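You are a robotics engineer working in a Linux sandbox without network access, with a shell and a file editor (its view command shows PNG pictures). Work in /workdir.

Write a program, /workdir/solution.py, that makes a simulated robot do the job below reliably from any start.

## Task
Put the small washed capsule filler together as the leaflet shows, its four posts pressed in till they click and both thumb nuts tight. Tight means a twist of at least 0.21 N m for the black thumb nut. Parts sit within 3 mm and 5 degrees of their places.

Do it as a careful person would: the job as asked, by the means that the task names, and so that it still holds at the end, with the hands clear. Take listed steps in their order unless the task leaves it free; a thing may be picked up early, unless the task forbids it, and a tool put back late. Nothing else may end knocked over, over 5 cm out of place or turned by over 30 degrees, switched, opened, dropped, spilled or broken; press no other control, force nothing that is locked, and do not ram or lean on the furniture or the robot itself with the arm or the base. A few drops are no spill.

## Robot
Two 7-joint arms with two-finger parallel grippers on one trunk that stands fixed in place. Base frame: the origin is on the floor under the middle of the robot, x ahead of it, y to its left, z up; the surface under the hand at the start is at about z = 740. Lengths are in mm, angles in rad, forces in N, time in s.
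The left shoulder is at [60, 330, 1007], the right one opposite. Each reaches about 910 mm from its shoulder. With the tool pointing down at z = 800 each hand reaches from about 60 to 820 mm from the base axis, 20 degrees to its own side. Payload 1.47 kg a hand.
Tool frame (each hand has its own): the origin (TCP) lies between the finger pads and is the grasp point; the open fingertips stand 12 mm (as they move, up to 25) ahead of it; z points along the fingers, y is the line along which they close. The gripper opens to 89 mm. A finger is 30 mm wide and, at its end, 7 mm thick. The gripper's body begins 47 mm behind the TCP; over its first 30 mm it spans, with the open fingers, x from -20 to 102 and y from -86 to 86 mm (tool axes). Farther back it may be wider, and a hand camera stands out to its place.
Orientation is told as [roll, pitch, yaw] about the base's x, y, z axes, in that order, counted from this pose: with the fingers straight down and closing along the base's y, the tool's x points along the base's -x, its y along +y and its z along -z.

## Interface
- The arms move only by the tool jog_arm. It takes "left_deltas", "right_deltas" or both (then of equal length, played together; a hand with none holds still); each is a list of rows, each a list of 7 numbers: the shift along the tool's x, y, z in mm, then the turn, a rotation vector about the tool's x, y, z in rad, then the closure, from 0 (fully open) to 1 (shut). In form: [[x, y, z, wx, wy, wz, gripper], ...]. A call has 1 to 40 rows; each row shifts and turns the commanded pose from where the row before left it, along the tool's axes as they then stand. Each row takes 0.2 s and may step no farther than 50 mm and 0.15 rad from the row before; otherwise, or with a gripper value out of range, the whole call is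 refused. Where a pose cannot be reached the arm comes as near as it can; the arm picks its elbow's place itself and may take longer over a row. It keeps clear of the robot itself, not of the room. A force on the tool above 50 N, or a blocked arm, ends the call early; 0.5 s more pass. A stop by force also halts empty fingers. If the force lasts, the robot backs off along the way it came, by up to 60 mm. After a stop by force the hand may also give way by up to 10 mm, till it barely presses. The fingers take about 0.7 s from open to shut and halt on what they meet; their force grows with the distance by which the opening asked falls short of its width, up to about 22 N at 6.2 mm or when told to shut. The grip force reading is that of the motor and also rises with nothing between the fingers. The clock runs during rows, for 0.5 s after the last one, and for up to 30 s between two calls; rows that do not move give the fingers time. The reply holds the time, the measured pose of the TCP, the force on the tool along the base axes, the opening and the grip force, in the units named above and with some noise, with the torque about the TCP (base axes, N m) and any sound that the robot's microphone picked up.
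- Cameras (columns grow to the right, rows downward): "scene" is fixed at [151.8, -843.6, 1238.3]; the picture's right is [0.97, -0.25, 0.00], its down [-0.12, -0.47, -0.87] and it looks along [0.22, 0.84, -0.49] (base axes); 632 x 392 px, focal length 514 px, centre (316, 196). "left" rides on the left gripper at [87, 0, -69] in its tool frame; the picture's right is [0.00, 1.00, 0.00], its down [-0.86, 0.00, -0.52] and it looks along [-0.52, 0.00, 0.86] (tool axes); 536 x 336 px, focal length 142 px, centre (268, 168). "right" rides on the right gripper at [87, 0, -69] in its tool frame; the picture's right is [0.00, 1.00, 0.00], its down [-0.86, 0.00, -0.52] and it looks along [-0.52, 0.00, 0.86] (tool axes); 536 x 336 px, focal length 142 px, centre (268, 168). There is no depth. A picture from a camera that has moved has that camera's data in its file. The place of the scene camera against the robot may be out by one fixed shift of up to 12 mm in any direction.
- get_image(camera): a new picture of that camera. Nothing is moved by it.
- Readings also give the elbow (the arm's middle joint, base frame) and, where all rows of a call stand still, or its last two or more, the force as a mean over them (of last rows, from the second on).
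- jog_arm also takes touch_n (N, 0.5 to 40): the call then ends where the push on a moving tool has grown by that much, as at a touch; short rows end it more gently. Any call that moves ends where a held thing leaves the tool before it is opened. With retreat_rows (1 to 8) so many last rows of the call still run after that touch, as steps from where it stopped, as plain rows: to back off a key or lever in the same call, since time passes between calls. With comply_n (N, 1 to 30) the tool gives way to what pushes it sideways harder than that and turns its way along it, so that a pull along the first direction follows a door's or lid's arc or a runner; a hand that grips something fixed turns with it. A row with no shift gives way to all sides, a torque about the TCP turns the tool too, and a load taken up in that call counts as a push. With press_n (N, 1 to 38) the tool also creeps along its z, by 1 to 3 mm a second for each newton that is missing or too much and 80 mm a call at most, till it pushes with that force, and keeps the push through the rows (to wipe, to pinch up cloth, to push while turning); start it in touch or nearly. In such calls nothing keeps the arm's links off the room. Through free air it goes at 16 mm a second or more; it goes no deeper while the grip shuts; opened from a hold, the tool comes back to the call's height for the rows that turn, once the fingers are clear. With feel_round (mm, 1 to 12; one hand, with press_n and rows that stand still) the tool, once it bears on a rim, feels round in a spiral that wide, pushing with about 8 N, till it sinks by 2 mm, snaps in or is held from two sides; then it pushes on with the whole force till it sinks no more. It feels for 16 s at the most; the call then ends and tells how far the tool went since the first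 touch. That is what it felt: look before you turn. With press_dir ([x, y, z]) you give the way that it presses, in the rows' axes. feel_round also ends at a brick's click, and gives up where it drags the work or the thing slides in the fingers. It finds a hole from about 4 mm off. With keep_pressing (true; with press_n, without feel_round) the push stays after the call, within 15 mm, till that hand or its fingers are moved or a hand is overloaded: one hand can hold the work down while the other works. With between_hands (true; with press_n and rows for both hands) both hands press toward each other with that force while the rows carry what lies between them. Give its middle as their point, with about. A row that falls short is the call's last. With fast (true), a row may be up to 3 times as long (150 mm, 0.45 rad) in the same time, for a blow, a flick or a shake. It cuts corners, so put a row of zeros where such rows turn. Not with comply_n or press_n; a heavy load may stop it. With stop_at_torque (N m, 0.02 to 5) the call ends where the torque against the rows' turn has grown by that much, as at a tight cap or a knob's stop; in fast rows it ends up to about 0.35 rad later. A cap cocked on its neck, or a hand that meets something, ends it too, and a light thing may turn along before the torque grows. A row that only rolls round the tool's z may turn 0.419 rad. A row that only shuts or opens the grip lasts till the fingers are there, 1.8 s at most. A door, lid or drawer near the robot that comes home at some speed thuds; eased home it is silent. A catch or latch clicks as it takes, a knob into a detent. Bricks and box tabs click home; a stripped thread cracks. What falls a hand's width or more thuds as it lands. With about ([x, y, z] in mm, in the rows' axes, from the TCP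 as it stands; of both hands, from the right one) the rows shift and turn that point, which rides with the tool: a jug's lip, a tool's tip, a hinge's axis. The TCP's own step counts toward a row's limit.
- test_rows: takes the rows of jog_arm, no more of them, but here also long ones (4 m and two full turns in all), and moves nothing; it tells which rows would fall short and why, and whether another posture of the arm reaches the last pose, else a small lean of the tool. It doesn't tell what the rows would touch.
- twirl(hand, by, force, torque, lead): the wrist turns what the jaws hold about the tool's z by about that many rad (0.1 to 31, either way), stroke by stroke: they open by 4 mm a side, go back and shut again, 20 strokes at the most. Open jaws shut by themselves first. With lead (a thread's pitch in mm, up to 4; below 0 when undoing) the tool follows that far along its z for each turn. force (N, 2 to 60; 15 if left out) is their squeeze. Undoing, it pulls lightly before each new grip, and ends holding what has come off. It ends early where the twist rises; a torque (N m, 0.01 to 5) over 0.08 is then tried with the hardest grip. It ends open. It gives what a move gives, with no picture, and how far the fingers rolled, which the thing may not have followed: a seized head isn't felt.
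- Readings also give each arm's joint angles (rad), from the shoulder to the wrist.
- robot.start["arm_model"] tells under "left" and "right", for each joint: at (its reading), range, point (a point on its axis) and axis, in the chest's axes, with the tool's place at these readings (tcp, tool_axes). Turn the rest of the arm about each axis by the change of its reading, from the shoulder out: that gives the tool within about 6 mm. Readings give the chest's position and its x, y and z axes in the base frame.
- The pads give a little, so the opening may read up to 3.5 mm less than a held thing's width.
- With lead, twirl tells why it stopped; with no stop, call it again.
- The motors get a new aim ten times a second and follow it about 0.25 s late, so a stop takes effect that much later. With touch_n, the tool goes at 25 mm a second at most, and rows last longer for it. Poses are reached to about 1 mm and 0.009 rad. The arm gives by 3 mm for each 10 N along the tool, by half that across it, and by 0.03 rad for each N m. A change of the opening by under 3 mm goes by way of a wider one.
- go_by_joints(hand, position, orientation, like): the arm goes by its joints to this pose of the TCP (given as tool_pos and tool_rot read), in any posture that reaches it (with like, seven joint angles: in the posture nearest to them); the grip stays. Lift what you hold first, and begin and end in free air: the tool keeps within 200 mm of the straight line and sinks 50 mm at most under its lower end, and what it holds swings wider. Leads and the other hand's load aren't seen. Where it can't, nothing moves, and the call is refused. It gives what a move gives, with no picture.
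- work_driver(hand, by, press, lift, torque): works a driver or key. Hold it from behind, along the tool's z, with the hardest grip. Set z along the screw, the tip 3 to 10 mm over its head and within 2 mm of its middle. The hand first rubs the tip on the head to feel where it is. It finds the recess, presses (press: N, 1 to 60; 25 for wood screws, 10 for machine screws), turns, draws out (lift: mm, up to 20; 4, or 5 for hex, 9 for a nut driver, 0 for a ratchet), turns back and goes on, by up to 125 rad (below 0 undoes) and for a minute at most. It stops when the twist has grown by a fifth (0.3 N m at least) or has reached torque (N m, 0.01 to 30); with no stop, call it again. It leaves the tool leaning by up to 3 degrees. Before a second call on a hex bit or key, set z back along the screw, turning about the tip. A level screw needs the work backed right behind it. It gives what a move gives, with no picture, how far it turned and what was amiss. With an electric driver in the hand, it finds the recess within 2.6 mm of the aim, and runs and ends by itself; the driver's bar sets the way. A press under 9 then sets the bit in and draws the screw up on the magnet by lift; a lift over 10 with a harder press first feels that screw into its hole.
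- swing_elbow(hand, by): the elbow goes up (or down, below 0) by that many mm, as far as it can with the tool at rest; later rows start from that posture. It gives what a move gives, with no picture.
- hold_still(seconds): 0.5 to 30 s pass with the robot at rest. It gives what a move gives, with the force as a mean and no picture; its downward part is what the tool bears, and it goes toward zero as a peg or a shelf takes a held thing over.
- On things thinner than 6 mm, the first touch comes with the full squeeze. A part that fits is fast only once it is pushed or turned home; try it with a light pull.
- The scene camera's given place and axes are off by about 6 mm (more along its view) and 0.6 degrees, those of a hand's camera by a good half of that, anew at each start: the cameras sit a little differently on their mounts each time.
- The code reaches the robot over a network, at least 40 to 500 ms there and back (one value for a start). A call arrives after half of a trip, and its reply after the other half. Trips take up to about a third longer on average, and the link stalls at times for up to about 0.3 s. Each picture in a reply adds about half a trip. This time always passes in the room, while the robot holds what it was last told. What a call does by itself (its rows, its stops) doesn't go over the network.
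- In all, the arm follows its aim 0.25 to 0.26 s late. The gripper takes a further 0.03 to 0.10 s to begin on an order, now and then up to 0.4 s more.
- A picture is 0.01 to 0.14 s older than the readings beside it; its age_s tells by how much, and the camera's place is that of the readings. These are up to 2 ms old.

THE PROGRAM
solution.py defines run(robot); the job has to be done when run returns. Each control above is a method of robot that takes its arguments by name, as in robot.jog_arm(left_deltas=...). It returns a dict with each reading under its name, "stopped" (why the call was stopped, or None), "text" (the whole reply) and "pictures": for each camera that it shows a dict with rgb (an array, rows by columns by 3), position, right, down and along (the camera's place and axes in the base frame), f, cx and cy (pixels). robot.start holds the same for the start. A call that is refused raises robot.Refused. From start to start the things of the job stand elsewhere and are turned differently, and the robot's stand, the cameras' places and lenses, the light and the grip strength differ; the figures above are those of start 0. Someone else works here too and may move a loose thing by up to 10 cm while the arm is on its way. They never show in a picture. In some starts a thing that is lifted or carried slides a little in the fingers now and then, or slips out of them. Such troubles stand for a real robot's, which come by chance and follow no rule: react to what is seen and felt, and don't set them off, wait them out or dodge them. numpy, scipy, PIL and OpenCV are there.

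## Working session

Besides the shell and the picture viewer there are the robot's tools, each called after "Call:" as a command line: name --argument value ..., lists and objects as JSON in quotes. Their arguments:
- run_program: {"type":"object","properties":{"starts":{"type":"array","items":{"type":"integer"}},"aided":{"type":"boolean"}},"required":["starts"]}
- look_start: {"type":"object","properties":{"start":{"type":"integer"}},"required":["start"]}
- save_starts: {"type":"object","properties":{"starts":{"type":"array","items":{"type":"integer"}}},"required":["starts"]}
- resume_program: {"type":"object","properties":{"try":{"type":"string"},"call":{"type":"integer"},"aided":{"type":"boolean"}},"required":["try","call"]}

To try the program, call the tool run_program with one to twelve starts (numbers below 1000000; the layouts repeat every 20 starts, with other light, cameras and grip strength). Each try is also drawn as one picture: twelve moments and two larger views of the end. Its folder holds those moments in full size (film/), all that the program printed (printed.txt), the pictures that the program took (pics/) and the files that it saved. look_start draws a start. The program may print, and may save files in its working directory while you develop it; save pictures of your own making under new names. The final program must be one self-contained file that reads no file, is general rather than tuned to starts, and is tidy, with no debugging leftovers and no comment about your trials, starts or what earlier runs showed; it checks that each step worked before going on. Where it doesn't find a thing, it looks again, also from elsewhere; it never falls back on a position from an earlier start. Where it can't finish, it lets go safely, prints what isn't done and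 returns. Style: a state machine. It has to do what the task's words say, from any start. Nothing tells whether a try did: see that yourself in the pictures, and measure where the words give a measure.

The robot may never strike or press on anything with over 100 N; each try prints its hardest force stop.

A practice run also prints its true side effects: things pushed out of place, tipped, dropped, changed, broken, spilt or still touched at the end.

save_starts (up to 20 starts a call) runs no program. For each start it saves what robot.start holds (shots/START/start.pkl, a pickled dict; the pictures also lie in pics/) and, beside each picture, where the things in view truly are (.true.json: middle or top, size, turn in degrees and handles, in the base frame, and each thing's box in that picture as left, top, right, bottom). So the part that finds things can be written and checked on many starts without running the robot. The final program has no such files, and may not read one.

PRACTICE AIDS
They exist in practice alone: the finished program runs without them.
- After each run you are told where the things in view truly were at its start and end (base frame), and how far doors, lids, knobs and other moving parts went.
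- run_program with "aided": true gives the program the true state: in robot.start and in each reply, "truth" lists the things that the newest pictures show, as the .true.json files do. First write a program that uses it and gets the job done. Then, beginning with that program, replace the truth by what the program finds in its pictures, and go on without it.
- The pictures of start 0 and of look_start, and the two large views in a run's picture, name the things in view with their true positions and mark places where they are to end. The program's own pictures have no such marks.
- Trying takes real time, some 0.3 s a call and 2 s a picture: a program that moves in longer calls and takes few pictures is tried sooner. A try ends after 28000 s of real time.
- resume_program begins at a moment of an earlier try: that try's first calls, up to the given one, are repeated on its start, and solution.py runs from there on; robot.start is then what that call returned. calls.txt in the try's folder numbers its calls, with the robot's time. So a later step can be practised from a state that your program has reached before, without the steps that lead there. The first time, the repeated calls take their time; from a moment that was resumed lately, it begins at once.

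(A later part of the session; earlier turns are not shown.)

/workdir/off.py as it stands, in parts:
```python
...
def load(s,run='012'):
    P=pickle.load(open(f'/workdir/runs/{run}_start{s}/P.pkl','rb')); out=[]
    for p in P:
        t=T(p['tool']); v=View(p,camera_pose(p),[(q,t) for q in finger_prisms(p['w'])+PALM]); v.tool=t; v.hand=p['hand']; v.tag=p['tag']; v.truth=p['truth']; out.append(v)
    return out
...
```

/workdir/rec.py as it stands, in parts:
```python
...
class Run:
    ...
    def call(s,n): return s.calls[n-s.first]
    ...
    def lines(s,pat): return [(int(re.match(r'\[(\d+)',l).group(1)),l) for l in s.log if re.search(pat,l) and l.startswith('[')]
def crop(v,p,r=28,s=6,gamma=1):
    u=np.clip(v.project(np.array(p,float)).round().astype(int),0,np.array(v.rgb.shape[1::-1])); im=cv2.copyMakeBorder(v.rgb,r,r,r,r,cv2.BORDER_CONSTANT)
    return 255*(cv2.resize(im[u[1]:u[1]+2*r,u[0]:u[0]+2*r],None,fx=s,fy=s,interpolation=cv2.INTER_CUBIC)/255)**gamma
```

```bash
cd /workdir && sed -n 1,300p src/i_job.py
```

```text
# ---------------------------------------------------------------- the job

class State(enum.Enum):
    FIND_BOARD = enum.auto()
    CALIBRATE = enum.auto()
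    SURVEY = enum.auto()
    CHOOSE = enum.auto()
    SEARCH = enum.auto()
    APPROACH = enum.auto()
    PICK = enum.auto()
    CARRY = enum.auto()
    SEAT = enum.auto()
    PUSH_HOME = enum.auto()
    CHECK = enum.auto()
    SET_DOWN = enum.auto()
    RUN_NUTS_DOWN = enum.auto()
    TIGHTEN = enum.auto()
    RECOVER = enum.auto()
    GIVE_UP = enum.auto()
    WITHDRAW = enum.auto()
    END = enum.auto()


TABLE_HEIGHT = 740.0
MOST_SETBACKS = 5
SURVEY_SPOTS = [(x * (-1) ** row - 30, y) for row, y in enumerate(range(-390, 251, 160)) for x in (-140, 0, 140)]
SEARCH_AREA = ((20, -20, 0), (235, 470))
# Along the plate that is looked at: the spot aimed at, and the wrist's winding and leans.
CALIBRATION_VIEWS = [(50, 0.3, 0.0, 0.3), (-50, 0.5, -0.25, 0.0), (0, 1.3, 0.35, -0.1), (45, 2.2, -0.35, 0.2),
                     (-30, 3.0, 0.0, 0.0)]
SURE = 0.9
BASE_PLAY = np.array([2.5, 2.5, 0.3, 0.002, 0.002, 0.025])
IN_PLACE = np.array([0.8, 0.8, 3, 0.01, 0.01, 0.01])
IN_HAND = np.array([0.7, 0.4, 4, 0.01, 0.03, 0.01])
IN_HAND_BROAD = np.array([3, 0.5, 4, 0.01, 0.06, 0.01])


class Job:
    """The state machine.  Each state is the method of its name, and returns the next state."""

    def __init__(self, robot):
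        self.robot = robot
        self.arms = [Arm(robot, name) for name in HANDS]
        self.steps = leaflet_steps()
        self.bench = self.base = self.place = self.part = self.plan = self.aim = None
        self.lost_at = self.doubted = None
        self.surveyed = self.direct = self.nuts_tight = False
        self.setbacks = self.misses = 0
        self.shunned = []

    def run(self, state=State.FIND_BOARD):
        while state is not State.END:
            try:
                state = getattr(self, state.name.lower())()
            except (Mishap, self.robot.Refused) as mishap:
                print(f"{state.name.lower()}: {mishap}")
                self.setbacks += 1
                if self.setbacks > MOST_SETBACKS + 2:
                    self.report()
                    return
                state = State.RECOVER

    @property
    def places(self):
        return [place for step in self.steps for place in step]

    def loose(self, shape):
        seated = [place.part for place in self.places]
        return [part for part in self.bench.of_shape(shape) if part not in seated]

    def use(self, arm):
        """Gives the work to this arm, once the other is out of its way."""
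        if arm is not self.arm:
            self.arm.travel(self.arm.home, self.bench.room())
            self.arm = arm
        return arm

    # -- looking

    def look_from(self, eye, arms=None, like=None):
        """A view from about this place, with whichever arm and turn of the wrist gets there most easily."""
        room, options = self.bench.room(), []
        for arm in arms or ([self.arm] if self.arm.load else self.arms):
            poses = [arm.viewpoint(eye, pointing_down((0, 0, 0), yaw), room) for yaw in np.arange(24) * PI / 12]
            costs = [arm.strain(pose) + 0.4 * abs(arm.winding(pose) - arm.winding(arm.pose if like is None else like))
                     + 0.02 * (placed(pose, arm.mount[:3, 3])[2] - eye[2]) + 2 * (arm is not self.arm) for pose in poses]
            options += [(costs[k], arm, poses[k]) for k in np.argsort(costs)[:9:3] if np.isfinite(costs[k])]
        for _, arm, pose in sorted(options, key=lambda option: option[0]):
            if self.use(arm).reaches(raised(pose, 30), pose):
                arm.travel(pose, room)
                return [arm.look()]
        return []

    def scout(self, spots, height):
        """Views from this high above the board over each of these spots."""
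        z = self.bench.board.pose[2, 3] + BOARD_TOP + height
        return [view for spot in spots for view in self.look_from(np.array([spot[0], spot[1], z]))]

    def elsewhere(self):
        """A level direction that is another one after each setback."""
        return about_z(2.4 * self.setbacks)[:3, 0]

    def survey_views(self):
        """Views of the whole bench; after each setback from somewhat other places."""
        aside = 70 * min(self.setbacks, 1) * self.elsewhere()
        spots = placed(self.bench.board.pose, [(x, y, 0) for x, y in SURVEY_SPOTS]) + aside
        return self.scout(spots if self.arm.side < 0 else spots[::-1], 180)

    def identify(self, shape, views, centre, half, floors, count):
        """Adds to the bench up to so many things of this shape; a doubtful one is first looked at from close by."""
        for thing in self.bench.search(shape, views, centre, half, floors, count + 3):
            if count > 0 and thing.merit > 0.6 * shape.faint and self.bench.could_lie(shape, thing.pose):
                self.bench.parts.append(thing)
                eye = thing.middle + (shape.size + 100) * UP
                sure = thing.merit > 1.3 * shape.faint
                count -= sure or self.bench.confirm(thing, self.look_from(eye) + self.look_from(eye + (-50, 40, 0)))

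    def refit_base(self, views):
        """Follows the base, which stands loose and may have shifted, and with it all that is seated on it."""
        seated = [self.base] + [place.part for place in self.places if place.part]
        plates = [place for place in self.places if place.part and place.shape.repeats]
        filler = stacked(tuple((place.shape, place.pose[2, 3]) for place in plates))
        others = self.bench.prisms(self.base, *(place.part for place in plates))

        def is_sure(fit):
            return fit.merit > (filler.faint if distance(fit.pose, self.base.pose) < 2 else SURE)

        seen = examine(filler, self.base.pose, views, others, BASE_PLAY)
        if not is_sure(seen):
            views = views + self.scout(placed(self.base.pose, [(0, -60, 0), (0, 60, 0)]), 240)
            seen = examine(filler, self.base.pose, views, others, 2 * BASE_PLAY)
        if not is_sure(seen):
            poses = likely_poses(filler, np.eye(4), views, self.base.middle, (150, 150), [self.base.pose[2, 3]], 3)
            poses = (pose for pose in poses if abs(heading(inv(self.base.pose) @ pose)) < PI / 2)
            seen = max([seen] + [examine(filler, pose, views, self.bench.prisms(*seated), BASE_PLAY)
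                                 for pose in itertools.islice(poses, 6)], key=merit_of)
        if seen.merit < (0.7 if distance(seen.pose, self.base.pose) < 2 else 1) * filler.faint:
            raise Mishap("the base is not to be seen")
        change = level_at(seen.pose, self.base.pose[2, 3]) @ inv(self.base.pose)
        for thing in seated:
            thing.pose = change @ thing.pose

    def look_at_place(self, place):
        """The part in a place as it shows from the hand and from above, and if it does not, from aside as well."""
        views = [self.arm.look()] + self.look_from(place.part.middle + 135 * UP)
        self.refit_base(views)
        for aside in (None, (-70, 50, 140), (-70, -50, 140)):
            views += self.look_from(place.part.middle + aside) if aside else []
            seen = examine(place.shape, place.part.pose, views, self.bench.prisms(place.part), IN_PLACE)
            if seen.merit > 0.7 * place.shape.faint:
                return seen
        return None

    def lies_in(self, place, part):
        off = placed(inv(self.base.pose @ place.pose), part.middle) - place.shape.middle
        return norm(off[:2]) < 3 and off[2] < place.slack and abs(part.pose[2, 2]) > np.cos(15 / (place.shape.size + 100))

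    def settle_in(self, place, part):
        """Notes that a part is in its place."""
        part.pose, part.racked, place.part = self.base.pose @ place.pose, False, part
        self.doubted, self.setbacks, self.misses, self.shunned = None, 0, 0, []
        print(f"{place.shape.name} in place")
        return State.CHOOSE

    # -- states: getting to know the bench

    def find_board(self):
        pictures = self.robot.start["pictures"]
        if self.setbacks:
            for arm in self.arms:
                arm.move(pointing_down((380 + 20 * self.setbacks, 190 * arm.side, 1080), 0.4 * arm.side))
            pictures = {name: self.robot.get_image(camera=name)["pictures"][name] for name in pictures}
        views = [View(pictures["scene"], camera_pose(pictures["scene"]))]
        views += [arm.view(pictures[arm.name]) for arm in self.arms]
        poses = likely_poses(KIT, np.eye(4), views, (450, 0), (400, 600), [TABLE_HEIGHT], cell=5)
        kits = [examine(KIT, pose, views, [], np.array((8, 8, 5, 0.003, 0.003, 0.04)))
                for pose in itertools.islice(poses, 1)]
        if not kits or kits[0].merit < KIT.faint:
            raise Mishap("the board with the parts is not to be seen")
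        self.bench = Bench(level_at(kits[0].pose, TABLE_HEIGHT))
        return State.CALIBRATE

    def calibrate(self):
        """Finds each camera's true pose on its hand, from views of a plate."""
        shape, racked = RACKED[(1, 0, 2)[self.setbacks % 3]]
        pose = self.bench.board.pose @ racked
        for arm in self.arms:
            arm.unwind()
        for arm in self.arms:
            room, views, tools = self.bench.room(), [], []
            for along, winding, roll, pitch in CALIBRATION_VIEWS:
                aim = placed(pose, (0, along, shape.prisms[0].high))
                yaw = arm.bearing(pointing_down(aim, 0)) + arm.side * winding
                attitude = about_z(yaw) @ about_y(pitch) @ about_x(arm.side * roll) @ DOWN
                target = arm.viewpoint(aim - 155 * turned(attitude, (-0.25, 0, 0.97)), attitude, room)
                target = room.over(target, arm.cloud(OPEN), 25)
                if self.use(arm).reaches(raised(target, 30), target):
                    arm.travel(target, room)
                    views.append(arm.look())
                    tools.append(arm.pose)
            if len(views) < 3:
                raise Mishap(f"the {arm.name} camera does not get over the {shape.name}")
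            mount, fitted = fit_mount(shape, pose, views, tools, arm.mount)
            for view, tool in zip(views, tools):
                view.pose = tool @ mount
            if evidence(shape, fitted, views, [])[0] < 0.4:
                raise Mishap(f"the {arm.name} camera's views of the {shape.name} do not agree")
            arm.mount, pose = mount, level_at(fitted, pose[2, 3])
        return State.SURVEY

    def survey(self):
        views = self.survey_views()
        self.bench.take_stock(views)
        centre, half = placed(self.bench.board.pose, SEARCH_AREA[0]), SEARCH_AREA[1]
        wanted = [BASE] + [place.shape for place in self.places]
        for shape in sorted(dict.fromkeys(wanted), key=lambda shape: -shape.size):
            missing = wanted.count(shape) - len(self.bench.of_shape(shape))
            if missing:
                self.identify(shape, views, centre, half, self.bench.ground, missing)
        if not self.bench.of_shape(BASE):
            raise Mishap("the base is not to be seen")
        self.base = self.bench.of_shape(BASE)[0]
        self.base.pose = level_at(self.base.pose, self.bench.board_top)
        self.surveyed, self.setbacks = True, 0
        return State.CHOOSE

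    def search(self):
        """Looks for the part that is wanted: around where it was last, then over the whole bench."""
        shape = self.place.shape
        known = len(self.loose(shape))
        if self.lost_at is not None:
            for ring in ([(-40, -60), (-40, 60)], [(80, 110), (80, -110), (-140, -130), (-140, 130)]):
                views = self.scout(self.lost_at[:2] + np.array(ring), 180) + (views if len(ring) > 2 else [])
                half = (45 * len(ring) + 50,) * 2
                self.identify(shape, views, self.lost_at, half, self.bench.floors(self.lost_at, half), 1)
                if len(self.loose(shape)) > known:
                    break
            self.lost_at = None
        if len(self.loose(shape)) == known:
            self.setbacks += 1
            centre, half = placed(self.bench.board.pose, SEARCH_AREA[0]), SEARCH_AREA[1]
            self.identify(shape, self.survey_views(), centre, half, self.bench.floors(centre, half), 1)
        if len(self.loose(shape)) == known and self.doubted:
            print(f"the {shape.name} was felt to go in, and shows nowhere else")
            self.bench.parts.append(self.doubted)
            return self.settle_in(self.place, self.doubted)
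        return State.CHOOSE

    # -- states: one part after another

    def choose(self):
        """Takes up the leaflet's next step: its place farthest to a side first, with the part nearest to it."""
        if self.setbacks > MOST_SETBACKS:
            return State.GIVE_UP
        if all(place.part for place in self.places if place.shape is NUT) and not self.nuts_tight:
            self.part = None
            return State.RUN_NUTS_DOWN
        step = next((step for step in self.steps if not all(place.part for place in step)), None)
        if step is None:
            return State.WITHDRAW
        self.place = max((place for place in step if not place.part),
                         key=lambda place: round(abs((self.base.pose @ place.pose)[1, 3]) / 30))
        loose = self.loose(self.place.shape)
        if not loose or self.lost_at is not None:
            return State.SEARCH
        self.part = min(loose, key=lambda part: norm(part.middle - (self.base.pose @ self.place.pose)[:3, 3]))
        return State.APPROACH

    def first_in_reach(self, plans):
        for plan in plans:
            if self.use(plan.arm).reaches(*(raised(end, height) for end in plan.ends for height in (100, 0, 100))):
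                return plan
        return None

    def make_plan(self):
        """Plans the part's way to its place or, failing that, to a free spot from which there is such a way."""
        part, shape, room = self.part, self.part.shape, self.bench.room(self.part)
        arms = sorted(self.arms, key=lambda arm: arm is not self.arm)
        goals = [self.base.pose @ self.place.pose @ symmetry for symmetry in shape.symmetries()[:shape.turns]]
        onward = Planner(shape, goals, self.place.drop, room)
        self.plan, self.direct = self.first_in_reach(onward.plans(part, arms, self.shunned)), True
        spots = (spot for spot in itertools.islice(free_spots(part, self.bench), 0, 900, 3)
                 if onward.plans(Thing(shape, spot), arms))
        for spot in itertools.islice(spots, 0 if self.plan else 8):
            turned_spots = [spot @ symmetry for symmetry in shape.symmetries()]
            plans = Planner(shape, turned_spots, 0, room).plans(part, arms, self.shunned)
            self.plan, self.direct = self.first_in_reach(plans[:4]), False
            if self.plan:
                break
        return self.plan

    def approach(self):
        """Goes over the part, looks at it twice, and plans the grasp by what that shows."""
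        part, room = self.part, self.bench.room()
        eye = part.middle + (0.5 * part.shape.size + 115) * UP
        if self.make_plan():
            self.arm.closure = closure_for(max(self.plan.opening, 40))
            views = self.look_from(eye, [self.arm], self.plan.grasp)
            self.arm.travel(room.over(self.plan.grasp, self.arm.cloud(self.arm.width), 18), room)
```

```bash
cd /workdir && sed -n 300,600p src/i_job.py
```

```text
            self.arm.travel(room.over(self.plan.grasp, self.arm.cloud(self.arm.width), 18), room)
            views.append(self.arm.look())
        else:
            views = self.look_from(eye) + self.look_from(eye + 60 * self.elsewhere())
        looker = self.arm
        if not self.bench.confirm(part, views):
            print(f"the {part.shape.name} is no longer where it was")
            self.lost_at = part.middle
            self.setbacks += 1
            return State.CHOOSE
        if self.doubted and self.lies_in(self.place, part):
            return self.settle_in(self.place, part)
        self.doubted = None
        if not self.make_plan():
            raise Mishap(f"the {part.shape.name} cannot be taken as it lies")
        return State.PICK if self.arm is looker else State.APPROACH

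    def pick(self):
        arm, part, plan = self.arm, self.part, self.plan
        held = inv(plan.hold.grip)
        depth = tip_depth(plan.hold.width) - placed(held, part.shape.skin)[:, 2].min()
        before = plan.grasp @ shift(0, 0, -depth - 8)
        arm.travel(before, self.bench.room(), plan.opening)
        arm.settle(before, (0, 0, 20), within=0.7)
        self.shunned.append(plan.grasp)
        if not arm.probe(plan.grasp, touch=4, step=3):
            arm.settle(plan.grasp, (0, 0, 20), within=1.0)
        elif distance(arm.pose, plan.grasp) > 3:
            raise Mishap(f"the fingers met something above the {part.shape.name}")
        elif plan.hold is not PINCH:
            arm.move(raised(arm.pose, 0.7))
        if plan.hold is PINCH:
            arm.press_down(2)
        arm.shut()
        if not -4.5 < arm.width - plan.hold.width < 3:
            arm.open_to(plan.opening)
            part.racked = False
            raise Mishap(f"the fingers did not get hold of the {part.shape.name}")
        x, _, z = (inv(arm.pose) @ plan.grasp)[:3, 3]
        arm.load = Thing(part.shape, shift(x, 0, z) @ held)
        self.bench.parts.remove(part)
        self.aim = inv(self.base.pose) @ plan.goal
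        arm.move(raised(arm.pose, 27), step=7)
        return State.CARRY if self.direct else State.SET_DOWN

    def tool_for(self, z):
        """The tool's pose that has the load over its place, with the load's underside at this height in the base."""
        return self.base.pose @ moved_to(self.aim, (*self.aim[:2, 3], z)) @ inv(self.arm.load.pose)

    def load_height(self):
        return (inv(self.base.pose) @ self.arm.load_pose)[2, 3]

    def refit_load(self, view):
        """Finds how a plate lies in the fingers by now."""
        arm, shape = self.arm, self.arm.load.shape
        spread = IN_HAND_BROAD if shape.turns == 2 else IN_HAND
        seen = examine(shape, arm.load_pose, [view.without(shape)], [], spread, arm.pose)
        if shape.turns == 2 and seen.merit > max(shape.faint, 0.7):
            arm.load.pose = inv(arm.pose) @ seen.pose

    def carry(self):
        """Brings the part near its place, and there sees afresh how it is held and where the base stands."""
        arm, room = self.arm, self.bench.room()
        aside = turned(self.base.pose, (-100 if arm.load.shape.repeats else 0, 0, 0))
        hover = shift(*aside) @ self.tool_for(self.place.entry + 25)
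        if (hover @ arm.mount)[2, 2] > -0.6:
            self.refit_base(self.look_from(self.base.middle + 170 * UP))
            return State.SEAT
        arm.travel(room.over(hover, arm.cloud(arm.width), 14), room)
        view = arm.look()
        self.refit_load(view)
        self.refit_base([view])
        return State.SEAT

    def seat(self):
        """Lowers the part onto what guides it and lets it go.  Where it sticks it is pushed, then felt into its way."""
        arm, place = self.arm, self.place
        self.line_up()
        arm.clicked = False
        for _ in range(4):
            way = self.load_height() - self.aim[2, 3] + (1 if place.drop < 8 else 0)
            if way <= 0 or not arm.probe(raised(arm.pose, -way), place.touch) or self.is_down():
                break
            if not (self.sinks(rows=5) or self.sinks(rows=3, feel_round=4)):
                raise Mishap(f"the {place.shape.name} does not find its way")
            if self.is_down():
                break
        else:
            raise Mishap(f"the {place.shape.name} does not go in")
        if place.shape is POST and not arm.clicked:
            arm.press_down(13)
        self.let_go()
        return State.PUSH_HOME if place.shape is POST and not arm.clicked else State.CHECK

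    def is_down(self):
        return self.arm.clicked or self.load_height() - self.place.pose[2, 3] < self.place.drop

    def sinks(self, **how):
        """Presses the load down, and tells whether that got it any further."""
        before = self.load_height()
        self.arm.press_down(self.place.touch + 2, **how)
        return self.is_down() or before - self.load_height() > 2

    def let_go(self):
        """Leaves the load in the place."""
        self.arm.open_to(self.plan.release)
        self.place.part, self.part = Thing(self.place.shape, self.base.pose @ self.place.pose), None
        self.bench.parts.append(self.place.part)
        self.rise(35)

    def line_up(self):
        """Brings the load right over what guides it.  If it touches early, it has slid down in the fingers."""
        arm, entry = self.arm, self.place.entry
        arm.travel(self.tool_for(entry + 22), self.bench.room())
        if arm.probe(self.tool_for(entry + 4), self.place.touch, step=4):
            slid = inv(arm.pose) @ raised(arm.load_pose, entry - self.load_height())
            arm.load.pose = slid
            arm.move(self.tool_for(entry + 4), step=5)
        arm.settle(self.tool_for(entry + 4), arm.load.pose[:3, 3])

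    def push_home(self):
        """Presses a post that has not clicked yet with the shut fingertips."""
        arm, post = self.arm, self.place.part
        top = placed(post.pose, (0, 0, POST.height))
        seated = pointing_down(top + tip_depth(0) * UP, heading(arm.pose @ DOWN))
        arm.shut()
        arm.travel(raised(seated, 25), self.bench.room())
        arm.settle(raised(seated, 25))
        touched = arm.probe(raised(seated, -3), touch=3)
        if touched and not arm.clicked and arm.pose[2, 3] < seated[2, 3] + 8:
            arm.press_down(22)
        home = arm.clicked or (touched and arm.pose[2, 3] < seated[2, 3] + 0.5)
        self.rise(35)
        if not home:
            self.part, self.place.part = post, None
            raise Mishap("the post does not click in")
        return State.CHECK

    def rise(self, margin=15):
        """Goes straight up until all of the hand is over the skyline, slowly at first."""
        arm = self.arm
        clear = self.bench.room().over(arm.pose, arm.cloud(arm.width), margin)
        slow = raised(arm.pose, min(distance(arm.pose, clear), 40))
        if not arm.jog(arm.rows(arm.route([slow], 8))):
            arm.wait()
        arm.move(clear, step=25)

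    def check(self):
        """Looks whether the part is in its place.  For a post, the click has told."""
        place, part = self.place, self.place.part
        seen = part if place.shape is POST else self.look_at_place(place)
        if seen and self.lies_in(place, seen):
            return self.settle_in(place, part)
        self.doubted, place.part = part, None
        raise Mishap(f"the {place.shape.name} does not show in its place")

    def set_down(self):
        """Puts the load on the free spot planned for it, or else back where it was taken, to take it afresh."""
        arm = self.arm
        goal = self.part.pose if self.direct or self.misses else self.plan.goal
        arm.travel(raised(goal, 30) @ inv(arm.load.pose), self.bench.room())
        arm.probe(raised(goal, 15) @ inv(arm.load.pose), touch=3, step=4)
        arm.settle(raised(goal, 15) @ inv(arm.load.pose), arm.load.pose[:3, 3])
        arm.probe(raised(arm.pose, -25), touch=3)
        self.part.pose, self.part.racked = goal, self.part.racked and goal is self.part.pose
        arm.open_to(self.plan.release)
        self.bench.parts.append(self.part)
        self.rise()
        self.setbacks, self.misses = self.setbacks + 1, 0
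        return State.CHOOSE

    # -- states: the thumb nuts

    def over_nut(self, place):
        """Goes over a nut on its stud, sees how high it sits, and returns the tool's pose for turning it."""
        nut, room = place.part, self.bench.room()
        grips = [(arm, nut.pose @ about_z(yaw) @ SCREWING.grip) for arm in self.arms for yaw in np.arange(24) * PI / 12]
        grips.sort(key=lambda entry: entry[0].strain(entry[1]) + 0.2 * (entry[0] is not self.arm)
                   + 0.1 * abs(entry[0].winding(entry[1]) - PI))
        grip = next((grip for arm, grip in grips[::6] if self.use(arm).reaches(raised(grip, 80), grip)), None)
        if grip is None:
            raise Mishap("a thumb nut is out of reach")
        turn = inv(nut.pose) @ grip
        self.arm.travel(raised(grip, 60), room, SCREWING.width + 12)
        seen = self.look_at_place(place)
        if seen is None:
            self.part, place.part = nut, None
            raise Mishap("a thumb nut is not on its stud")
        nut.pose = raised(nut.pose, seen.middle[2] - nut.middle[2])
        return nut.pose @ turn

    def take_nut(self, grip):
        self.arm.travel(raised(grip, 22), self.bench.room(), SCREWING.width + 10)
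        self.arm.settle(raised(grip, 22), within=1.0)
        if self.arm.probe(grip, touch=4, step=3):
            raise Mishap("the fingers met something above a thumb nut")
        self.arm.settle(grip)

    def nut_gap(self, place):
        return (inv(self.base.pose) @ place.part.pose)[2, 3] - NUT_SEAT

    def run_nuts_down(self):
        """Both nuts go nearly down first: one alone would lever the long plate up at its other end."""
        for place in (place for place in self.places if place.shape is NUT):
            for _ in range(3):
                grip = self.over_nut(place)
                if self.nut_gap(place) < 2.2:
                    break
                self.take_nut(grip)
                sunk = self.arm.spin(2 * PI * (self.nut_gap(place) - 1) / THREAD_PITCH, SCREWING.width + 10)
                place.part.pose = raised(place.part.pose, -sunk)
                self.rise()
            else:
                raise Mishap("a thumb nut does not run down")
        return State.TIGHTEN

    def tighten(self):
        """Tightens the nuts by turns, until one of them is found still tight after the other."""
        nuts = [place for place in self.places if place.shape is NUT][::-1]
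        for count, place in enumerate(nuts * 3):
            self.take_nut(self.over_nut(place))
            turned_by = self.arm.tighten(TIGHT)
            place.part.pose = self.base.pose @ moved_to(place.pose, (*place.pose[:2, 3], NUT_SEAT))
            self.rise()
            if count >= 2 and turned_by < 0.8:
                print("thumb nuts tight")
                self.nuts_tight, self.setbacks = True, 0
                return State.CHOOSE
        raise Mishap("the thumb nuts do not stay tight")

    # -- states: mishaps and the end

    def recover(self):
        arm = self.arm
        if not self.surveyed:
            return State.FIND_BOARD if self.setbacks <= MOST_SETBACKS else State.WITHDRAW
        if arm.load and arm.width < 3:
            last_seen = Thing(arm.load.shape, arm.load_pose).middle
            if norm((last_seen - self.part.middle)[:2]) < 10:
                self.bench.parts.append(self.part)
            else:
                self.lost_at = last_seen
            self.misses = 0
            arm.open_to(40)
        if arm.load and arm.probe(raised(arm.pose, 12), touch=3) and self.load_height() < self.place.entry + 2:
            print(f"the {self.place.shape.name} is caught on what guides it")
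            self.let_go()
            return State.CHECK
        self.rise()
        if self.setbacks > MOST_SETBACKS:
            return State.GIVE_UP
        if arm.load:
            self.misses += 1
            return State.CARRY if self.direct and self.misses < 3 else State.SET_DOWN
        return State.CHOOSE

    def give_up(self):
        return State.SET_DOWN if self.arm.load else State.WITHDRAW

    def withdraw(self):
        if self.bench:
            self.arm.travel(self.arm.home, self.bench.room(), OPEN)
        self.report()
        return State.END

    def report(self):
        left = [place.shape.name for place in self.places if not place.part] + ["tightening"] * (not self.nuts_tight)
        print("not done: " + ", ".join(left) if left else "the filler is together")


def run(robot):
    Job(robot).run()
```

```bash
cd /workdir && cat xp.py; echo ------; cat solution.py | head -70; echo -----; cat ed.py; cat rec.py; cat L; ls runs | tail -12; python3 - <<'E'
import json,glob
for s in range(20):
    t=json.load(open(glob.glob(f'shots/{s}/pics/*scene.true.json')[0]))
    th=t['things'] if isinstance(t,dict) else t
    print(s,[(x.get('yaw'),x.get('tilt')) for x in th if 'washer' in x['name']], end='; ')
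E
```

```text
# experiment helpers (aided)
import os, re, sys
sys.path.insert(0,'/workdir')
from core import *
np.set_printoptions(suppress=True,linewidth=200,precision=1)
K=int(re.findall(r'start(\d+)',os.getcwd())[0])
def truth(r,name):
    t=r['truth']; t=t['things'] if isinstance(t,dict) else t
    return [x for x in t if name in x['name']]
def see(robot,arm,name): return truth(robot.get_image(camera=arm.name),name)
------
import sys; sys.path.insert(0,'/workdir')
from xp import *
out=[]
class Keep:
    def __init__(s,r): s.r=r
    def __getattr__(s,n): return getattr(s.r,n)
    def jog_arm(s,**k): s.last=s.r.jog_arm(**k); return s.last
def run(robot):
    try: run2(robot)
    except Exception as e: out.append(repr(e))
    print(' '.join(out))
def run2(robot):
    robot=Keep(robot)
    L,A=Arm(robot,'left'),Arm(robot,'right'); L.unwind(); A.unwind(); rng=np.random.default_rng(K); op=23
    def state(p):
        c=[t for t in see(robot,A,'washer') if norm(np.array(t['centre'][:2])-p[:2])<25]
        return (c[0]['centre'],c[0]['tilt']) if c else (None,None)
    A.closure=closure_for(op); y=-195
    A.move(pointing_down((447,y,900),-1.57)); A.move(pointing_down((447,y,800),-1.57),step=20)
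    T=pointing_down((447,y,780),-1.57)
    A.settle(raised(T,12),within=.7); A.probe(T,4,3) or A.settle(T,within=1.0)
    for a in (17,13): A.closure=closure_for(a); A.wait(2)
    out.append(f'w{A.width}'); A.move(raised(A.pose,100))
    p=np.array((430.,-500,740)); Y=-1.57
    A.move(pointing_down((430,-500,900),Y)); A.move(pointing_down((430,-500,780),Y),step=20); A.probe(pointing_down((430,-500,762),Y),3); g=A.pose[2,3]-25; out.append(f'ground {g:.1f}'); A.open_to(op); A.move(raised(A.pose,35),step=8)
    V={0:[(0,0,22),(0,13,22),(0,0,11),(0,0,0),(.25,0,22),(.25,13,22),(.25,0,11),(.25,0,0),(0,0,22),(0,13,22),(.1,0,22),(.1,0,0)],
       20:[(.45,0,22),(.45,13,22),(.45,0,11),(.45,0,0),(.8,0,22),(.8,0,11),(.8,0,0),(.45,0,0),(.45,0,11),(.45,0,33),(.8,0,0),(.45,0,0)]}[K%40]
    for lean,ask,rel in V:
        c=[t for t in see(robot,A,'washer') if t['centre'][2]<750]
        if not c: break
        key='yaw'; p=np.array(c[0]['centre']); yaw=-PI+np.radians((c[0][key]+rel+22.5)%45-22.5)
        T=shift(p[0],p[1],740)@about_z(yaw)@about_y(lean)@DOWN
        T=T@shift(15 if lean else 0,0,-25+2*lean); T=raised(T,740-placed(T,(-15,0,25))[2])
        A.move(raised(T,35)); A.settle(raised(T,6),(-15,0,25),within=.5); A.probe(raised(A.pose,-10),3,2)
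        A.jog(A.rows(A.route([raised(A.pose,-2)],2)))
        for a in (17,ask): A.closure=closure_for(a); A.wait(2)
        w=A.width; H=A.pose; A.jog(A.rows(A.route([raised(H,20)],4))); A.wait(15); c,t2=state(p); out.append(f'\n{lean,ask,rel} z{H[2,3]-T[2,3]:.1f} w{w} {A.width} up{c and c[2]-741} t{t2}')
        A.probe(raised(H,1.5),3); A.open_to(op); A.move(raised(A.pose,35),step=8)
-----
def sub(path, old, new):
    path='/workdir/'+path; s=open(path).read(); assert s.count(old)==1, (path, s.count(old), old); open(path,'w').write(s.replace(old,new))
def between(path, a, b, new):
    path='/workdir/'+path; s=open(path).read(); assert s.count(a)==1, (path, s.count(a), a); i=s.index(a); j=s.index(b,i) if b else len(s); open(path,'w').write(s[:i]+new+s[j:])
# offline access to recorded runs
import pickle, glob, re, sys, numpy as np, cv2, core
from core import *
from off import draw
from viz import grid
np.set_printoptions(suppress=True,linewidth=200,precision=2)
SH={s.name:s for s in vars(core).values() if isinstance(s,Shape)}
core.Arm.clicked=False; core.Job.doubted=None
class U(pickle.Unpickler):
    def persistent_load(s,i): return SH[i[1]] if i[0]=='shape' else getattr(core,i[1]) if i[0]=='class' else None
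class Run:
    def __init__(s,name):
        s.dir=glob.glob(f'/workdir/runs/{name}')[0]; s.calls=[]; f=open(s.dir+'/rec.pkl','rb')
        while True:
            try: s.calls.append(pickle.load(f))
            except Exception: break
        s.log=open(s.dir+'/log.txt').read().splitlines()
        m=re.match(r'\[(\d+)',s.log[0]); s.first=int(m.group(1))
        s.jobs=sorted(int(re.findall(r'job_(\d+)',p)[0]) for p in glob.glob(s.dir+'/job_*.pkl'))
    def call(s,n): return s.calls[n-s.first]
    def job(s,n):
        k=max([j for j in s.jobs if j<=n] or [s.jobs[0]]); return U(open(f'{s.dir}/job_{k}.pkl','rb')).load()[0]
    def view(s,n,job=None):
        name,k,r=s.call(n); job=job or s.job(n); c=k['camera']; p=dict(r['pictures'][c]); p['rgb']=cv2.imdecode(p['rgb'],1)
        if c=='scene': return View(p,camera_pose(p))
        arm=job.arms[HANDS.index(c)]; m=n
        while not (c+'_tool_pos' in s.call(m)[2]): m-=1
        arm.note(s.call(m)[2]); v=arm.view(p); v.tool=arm.pose; v.width=arm.width; v.rgb=p['rgb']; t=r.get('truth'); v.truth=t['things'] if isinstance(t,dict) else t
        return v
    def images(s): return [i+s.first for i,c in enumerate(s.calls) if c[0]=='get_image']
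    def lines(s,pat): return [(int(re.match(r'\[(\d+)',l).group(1)),l) for l in s.log if re.search(pat,l) and l.startswith('[')]
def crop(v,p,r=28,s=6,gamma=1):
    u=np.clip(v.project(np.array(p,float)).round().astype(int),0,np.array(v.rgb.shape[1::-1])); im=cv2.copyMakeBorder(v.rgb,r,r,r,r,cv2.BORDER_CONSTANT)
    return 255*(cv2.resize(im[u[1]:u[1]+2*r,u[0]:u[0]+2*r],None,fx=s,fy=s,interpolation=cv2.INTER_CUBIC)/255)**gamma
#!/bin/sh
# L run [from] [to] [pattern to drop]
awk -v a="${2:-0}" -v b="${3:-99999}" '{n=substr($1,2)+0; if ($1 !~ /^\[/ || (n>=a && n<=b)) print}' /workdir/runs/$1/log.txt | grep -v "${4:-zzzz}" | sed 's/  */ /g; s/\[ /[/g; s/ \]/]/g; s/stopped in row/row/; s/the force on the tool changed by as much as was asked.*/TOUCH/; s/ true tilt/ tt/g; s/ cpu[0-9]*//' | cut -c1-200
022_start20
022_start40
023_start0
023_start20
024_start0
024_start20
025_start0
025_start20
026_start0
026_start20
027_start0
027_start20
0 [(-90.0, 0), (-90.0, 0)]; 1 [(-90.0, 0), (-90.0, 0)]; 2 [(-90.0, 0), (-90.0, 0)]; 3 [(-90.0, 0)]; 4 []; 5 [(-90.0, 0), (-90.0, 0)]; 6 [(-90.0, 0), (-90.0, 0)]; 7 [(-90.0, 0), (-90.0, 0)]; 8 [(-90.0, 0)]; 9 [(-90.0, 0), (-90.0, 0)]; 10 [(-90.0, 0), (-90.0, 0)]; 11 [(-90.0, 0), (-90.0, 0)]; 12 [(-90.0, 0)]; 13 [(-90.0, 0), (-90.0, 0)]; 14 [(-90.0, 0), (-90.0, 0)]; 15 [(-90.0, 0), (-90.0, 0)]; 16 [(-90.0, 0)]; 17 [(-90.0, 0), (-90.0, 0)]; 18 [(-90.0, 0), (-90.0, 0)]; 19 []; 
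```

```bash
cd /workdir && cat runs/01[5-8]_start*/log.txt | grep feel_round | sed 's/.* w [0-9.]* //' | sed 's/[0-9.]\+/N/g' | sort | uniq -c | sort -rn | head; python3 - <<'E'
from rec import *
R=Run('018_start19')
for n,l in R.lines('feel_round')[:2]:
    r=R.call(n)[2]; print({k:v for k,v in r.items() if not k.startswith(('left','right','chest','pictures','truth','arm_model'))})
R=Run('018_start6')
for n,l in R.lines('feel_round')[:2]:
    r=R.call(n)[2]; print({k:v for k,v in r.items() if not k.startswith(('left','right','chest','pictures','truth','arm_model'))})
E
grep -h "left the tool" runs/01[5-8]_start*/log.txt | cut -c1-250
```

```text
      9 {'the right tool went since the first touch': '[N, N, -N]'}
      6 {'stopped': 'stopped in row N (right hand): it sank and bears again, or is held from two sides; the com', 'the right tool went since the first touch': '[-N, -N, -N]'}
      5 {'the right tool went since the first touch': '[-N, N, -N]'}
      3 {'the left tool went since the first touch': '[-N, N, -N]'}
      3 {'stopped': 'stopped in row N (left hand): it sank and bears again, or is held from two sides; the comm', 'the left tool went since the first touch': '[-N, N, -N]'}
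      1 {'the right tool went since the first touch': '[-N, -N, -N]'}
      1 {'stopped': 'stopped in row N (right hand): it sank and bears again, or is held from two sides; the com', 'the right tool went since the first touch': '[N, N, -N]'}
      1 {'stopped': 'stopped in row N (right hand): it sank and bears again, or is held from two sides; the com', 'the right tool went since the first touch': '[-N, N, -N]'}
      1 {'stopped': 'stopped in row N (right hand): it sank and bears again, or is held from two sides; the com', 'the right tool went since the first touch': '[-N, -N, -N]', 'heard': 'snap'}
      1 {'stopped': 'stopped in row N (left hand): it sank and bears again, or is held from two sides; the comm', 'the left tool went since the first touch': '[N, N, -N]'}
{'stopped': None, 'time': 160.5, 'the right tool went since the first touch': [-2.5, -4.2, -2.3]}
{'stopped': None, 'time': 180.2, 'the right tool went since the first touch': [-0.1, 0.1, -2.5]}
{'stopped': 'stopped in row 3 (left hand): it sank and bears again, or is held from two sides; the commanded pose is now the measured one', 'time': 1103.0, 'the left tool went since the first touch': [-1.2, 0.9, -9.8], 'stopped in row 3 (left hand)': 'it sank and bears again, or is held from two sides; the commanded pose is now the measured one'}
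[341 601s]     jog r 4  [335.4 -40.4 813.9] [ 0.    0.   -1.57] F [ 0.2 -0.1  0.2] M 0.02 w 0.1 {'stopped': 'stopped in row 4 (right hand): the held thing left the tool; the commanded pose is now the'}
[693 939s]     jog l 7  [428.4 163.3 873.5] [0.   0.01 1.55] F [-1.1 -2.3  0.4] M -0.02 w 0.0 {'stopped': 'stopped in row 7 (left hand): the held thing left the tool; the commanded pose is now the '}
[739 999s]     jog l 8  [446.3 110.2 893.7] [ 0.   -0.01  1.57] F [ 0.5 -1.   0.2] M 0.01 w 0.0 {'stopped': 'stopped in row 8 (left hand): the held thing left the tool; the commanded pose is now the '}
[125 171s]     jog r 10  [398.4  -0.3 883.9] [-0.01  0.   -0.68] F [-1.7  1.2 -1. ] M -0.03 w 0.0 {'stopped': 'stopped in row 8 (right hand): the held thing left the tool; the commanded pose is now the'}
```

```bash
cd /workdir && grep -H "feel_round" runs/018_start*/log.txt | grep -v "it sank" | sed 's/  */ /g; s/runs\///; s/.log.txt//; s/{.press_n.*feel_round.: 4}//; s/the \(right\|left\) tool went since the first touch//' | cut -c1-150; ./L 018_start19 100 150 | head -50
```

```text
018_start0:[413 606s] jog r 3  [444.5 27. 859.6] [ 0. -0. -1.59] F [-0.9 -1.5 7.4] M 0.09 w 58.0 {'': '[-0.6, 1.9, -0.2]'}
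018_start0:[427 638s] jog r 3  [445.4 25.4 859.3] [ 0.01 -0.01 -1.57] F [-0.1 -3. 5.9] M 0.16 w 57.5 {'': '[-0.3, 0.7, -0.2]'}
018_start11:[439 796s] jog r 3  [546.3 25.3 859.3] [ 0. 0. -1.57] F [-1.7 0.3 6.9] M 0.12 w 57.7 {'': '[0.4, 1.5, -0.2]'}
018_start11:[455 836s] jog r 3  [546.2 -1.4 859.1] [ 0. 0.01 -1.57] F [-0.4 2.3 6. ] M -0.08 w 57.7 {'': '[0.9, 1.1, -0.2]'}
018_start16:[341 475s] jog r 3  [446.2 -52.9 859.8] [-0. 0. -1.58] F [ 0.1 -3. 7.9] M -0.11 w 57.5 {'': '[0.2, 0.6, -0.1]'}
018_start16:[353 504s] jog r 3  [446.4 -27.1 859.6] [-0. 0.01 -1.56] F [-1. 1.9 6.1] M -0.16 w 58.1 {'': '[0.7, 0.9, -0.2]'}
018_start16:[367 535s] jog r 3  [445.9 -52.3 859.5] [ 0. 0.01 -1.57] F [-1. -1.8 6.4] M 0.09 w 57.7 {'': '[0.1, 1.4, -0.2]'}
018_start16:[402 601s] jog r 3  [446.4 -51.8 859.9] [ 0. 0.01 -1.56] F [-1.9 -2.6 7.1] M 0.08 w 57.9 {'': '[0.5, 1.0, -0.1]'}
018_start16:[414 631s] jog r 3  [445.6 -24.9 859.9] [ 0. 0.01 -1.58] F [-0.5 -0.2 7. ] M 0.23 w 57.9 {'': '[-0.3, 1.2, -0.2]'}
018_start19:[110 160s] jog r 3  [ 513. -112.5 863.5] [ 0. 0.01 -2.36] F [0. 0.6 6. ] M 0.04 w 9.7 {'': '[-2.5, -4.2, -2.3]'}
018_start19:[113 180s] jog r 3  [ 512.9 -113.2 861. ] [-0. 0. -2.34] F [-0.2 -0.6 6.6] M -0.02 w 9.7 {'': '[-0.1, 0.1, -2.5]'}
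018_start9:[354 502s] jog r 3  [442.8 -25.4 861.6] [ 0.01 -0. -1.58] F [-1.3 -1.9 7.1] M 0.23 w 57.8 {'': '[-0.6, 2.4, -0.1]'}
[100 131s] jog r 2 [394.7 -203.6 831.1] [0. 0. -2.36] F [-0.3 -0.8 1.] M -0.04 w 9.9 
[101 132s] jog r 4 [394.9 -203.1 858.2] [0.01 0.01 -2.36] F [0.6 -0.4 -0.1] M -0.01 w 9.5 
[101 132s] CARRY post
[102 135s] jog r 6 [508.1 -107. 910.6] [0. -0. -2.35] F [0.1 0.1 -1.] M 0.02 w 9.9 
[103 136s] jog r 4 [515.7 -111.8 875.] [0. -0. -2.36] F [-0.4 0.6 -1.1] M 0.0 w 9.9 
[104 136s] load shift [0. 0. 0.] [0. 0. 0.] post m0.78 [516.27 -112.67 832.42] yaw-135.3 tilt2.7 err[1.27 0.33 10.42] tt 2 | before err[0.17 0.57 17.4] tt 2
[104 136s] base [495.23 -39.69 752.] -0.22 moved 0.4 m1.32
[104 136s] SEAT post
[105 138s] jog r 1 [514.2 -110. 870.8] [0. -0. -2.36] F [-0.3 -0.5 -1.3] M -0.02 w 9.4 
[106 139s] jog r 5 {'touch_n': 5} [514.9 -111. 866.2] [-0. 0.01 -2.36] F [-1.5 0.4 0.1] M -0.01 w 9.4 {'stopped': 'row 4 (right hand): TOUCH
[107 140s] jog r 1 [513.5 -109.2 870.2] [0. -0. -2.36] F [-0.4 -0.4 -1.2] M -0.01 w 9.4 
[108 142s] jog r 9 {'touch_n': 5} [514.3 -108.9 866.] [0. -0. -2.36] F [0.7 -0.6 0.4] M 0.03 w 9.4 {'stopped': 'row 6 (right hand): TOUCH
[109 144s] jog r 5 {'press_n': 7} [515.5 -108.1 865.7] [0. 0. -2.36] F [0.4 0.1 6.2] M 0.0 w 9.4 
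[110 160s] jog r 3 {'press_n': 7, 'feel_round': 4} [513. -112.5 863.5] [0. 0.01 -2.36] F [0. 0.6 6.] M 0.04 w 9.7 {'the right tool went since the first touch': '[-2.5, -4.2, -2.3]'}
[111 162s] jog r 5 {'touch_n': 5} [513. -113.2 863.6] [0. 0. -2.36] F [-0.5 -0.6 0.1] M 0.03 w 9.7 {'stopped': 'row 3 (right hand): TOUCH
[112 163s] jog r 5 {'press_n': 7} [513. -113.3 863.5] [0. 0. -2.36] F [-0.9 -0.1 6.2] M 0.0 w 9.7 
[113 180s] jog r 3 {'press_n': 7, 'feel_round': 4} [512.9 -113.2 861.] [-0. 0. -2.34] F [-0.2 -0.6 6.6] M -0.02 w 9.7 {'the right tool went since the first touch': '[-0.1, 0.1, -2.5]'}
[114 182s] jog r 5 {'press_n': 13} [513.9 -111.6 860.7] [0.01 0. -2.35] F [-0.9 0.5 12.2] M -0.03 w 9.7 
[115 184s] jog r 2 [513.5 -112. 860.9] [0.01 0. -2.35] F [0.5 0.6 0.4] M -0.02 w 18.0 
[116 186s] jog r 5 [511. -112.2 891.] [-0. 0. -2.35] F [0.3 0.2 0.1] M 0.0 w 18.0 
[117 187s] jog r 1 [514.2 -112.5 906.2] [0.01 0. -2.35] F [0.2 -0.7 0.4] M 0.03 w 18.0 
[117 187s] PUSH_HOME post
[118 188s] jog r 2 [513.7 -111.8 906.4] [0.01 0. -2.35] F [-0.2 0. 0.1] M -0.02 w 0.0 
[119 189s] jog r 1 [513.3 -109.7 894.1] [0. -0.01 -2.35] F [0.1 0. 0.4] M 0.02 w 0.0 
[120 192s] jog r 14 {'touch_n': 3} [512.8 -109.9 867.3] [-0. 0. -2.35] F [0.8 -1.4 -0.3] M -0.02 w 0.0 
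[121 194s] jog r 5 [513.9 -109.4 904.3] [-0. 0. -2.35] F [0.7 0.5 -1.] M -0.01 w 0.0 
[122 195s] jog r 1 [513.2 -110.5 904.] [-0. 0. -2.35] F [0.4 0. 0.4] M -0.01 w 0.0 
[122 195s] MISHAP the post does not click in
[122 195s] >> push_home: the post does not click in
[122 195s] RECOVER post
[122 195s] CHOOSE post
[122 195s] APPROACH post
[123 195s] plan right direct hold 0 open 24 18 wind [2.81 2.81] goal [512.96 -109.76 758.2]
[125 196s] jog r 3 [450.4 -175. 869.] [0. -0. -2.36] F [0.6 0. -0.1] M -0.01 w 39.9 
[127 197s] jog r 3 [511.6 -108.4 885.8] [-0. -0. -2.36] F [-0.2 0. -0.7] M 0.0 w 39.9 
[128 197s] cand post m0.42 [519.07 -103.58 807.91] yaw1.9 tilt3.0 
[128 197s] confirm True post m0.42 [519.07 -103.58 807.91] yaw1.9 tilt3.0 
[129 197s] plan right direct hold 0 open 24 18 wind [2.83 2.81] goal [512.96 -109.76 758.2]
[129 197s] PICK post
[130 203s] jog r 3 [514.7 -103.1 884.2] [0.05 0.03 -2.36] F [0.7 0.4 1.] M -0.02 w 23.6 
[131 204s] jog r 1 [515.2 -102.4 884.4] [0.05 0.03 -2.36] F [0.1 -0.9 -0.5] M 0.01 w 23.6 
[132 207s] jog r 14 {'touch_n': 4} [518. -102.7 843.5] [0.05 0.03 -2.36] F [-1. -0.9 -0.8] M -0.01 w 23.6 
[133 208s] jog r 2 [517.9 -102.8 843.5] [0.05 0.03 -2.36] F [-1. -0.3 0.2] M 0.02 w 0.1 
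[134 210s] jog r 2 [517.9 -102.8 843.5] [0.05 0.03 -2.36] F [0.1 1.2 0.4] M -0.01 w 23.8 
[134 210s] MISHAP the fingers did not get hold of the post
[134 210s] >> pick: the fingers did not get hold of the post
[134 210s] RECOVER post
[135 212s] jog r 5 [517.2 -101.6 885.2] [0.05 0.03 -2.36] F [0.1 -0.4 0.3] M 0.02 w 23.8 
[136 212s] jog r 1 [519.3 -102.7 891.9] [0.05 0.03 -2.36] F [0.8 -0.1 -0.9] M -0.02 w 23.8 
[136 212s] CHOOSE post
```

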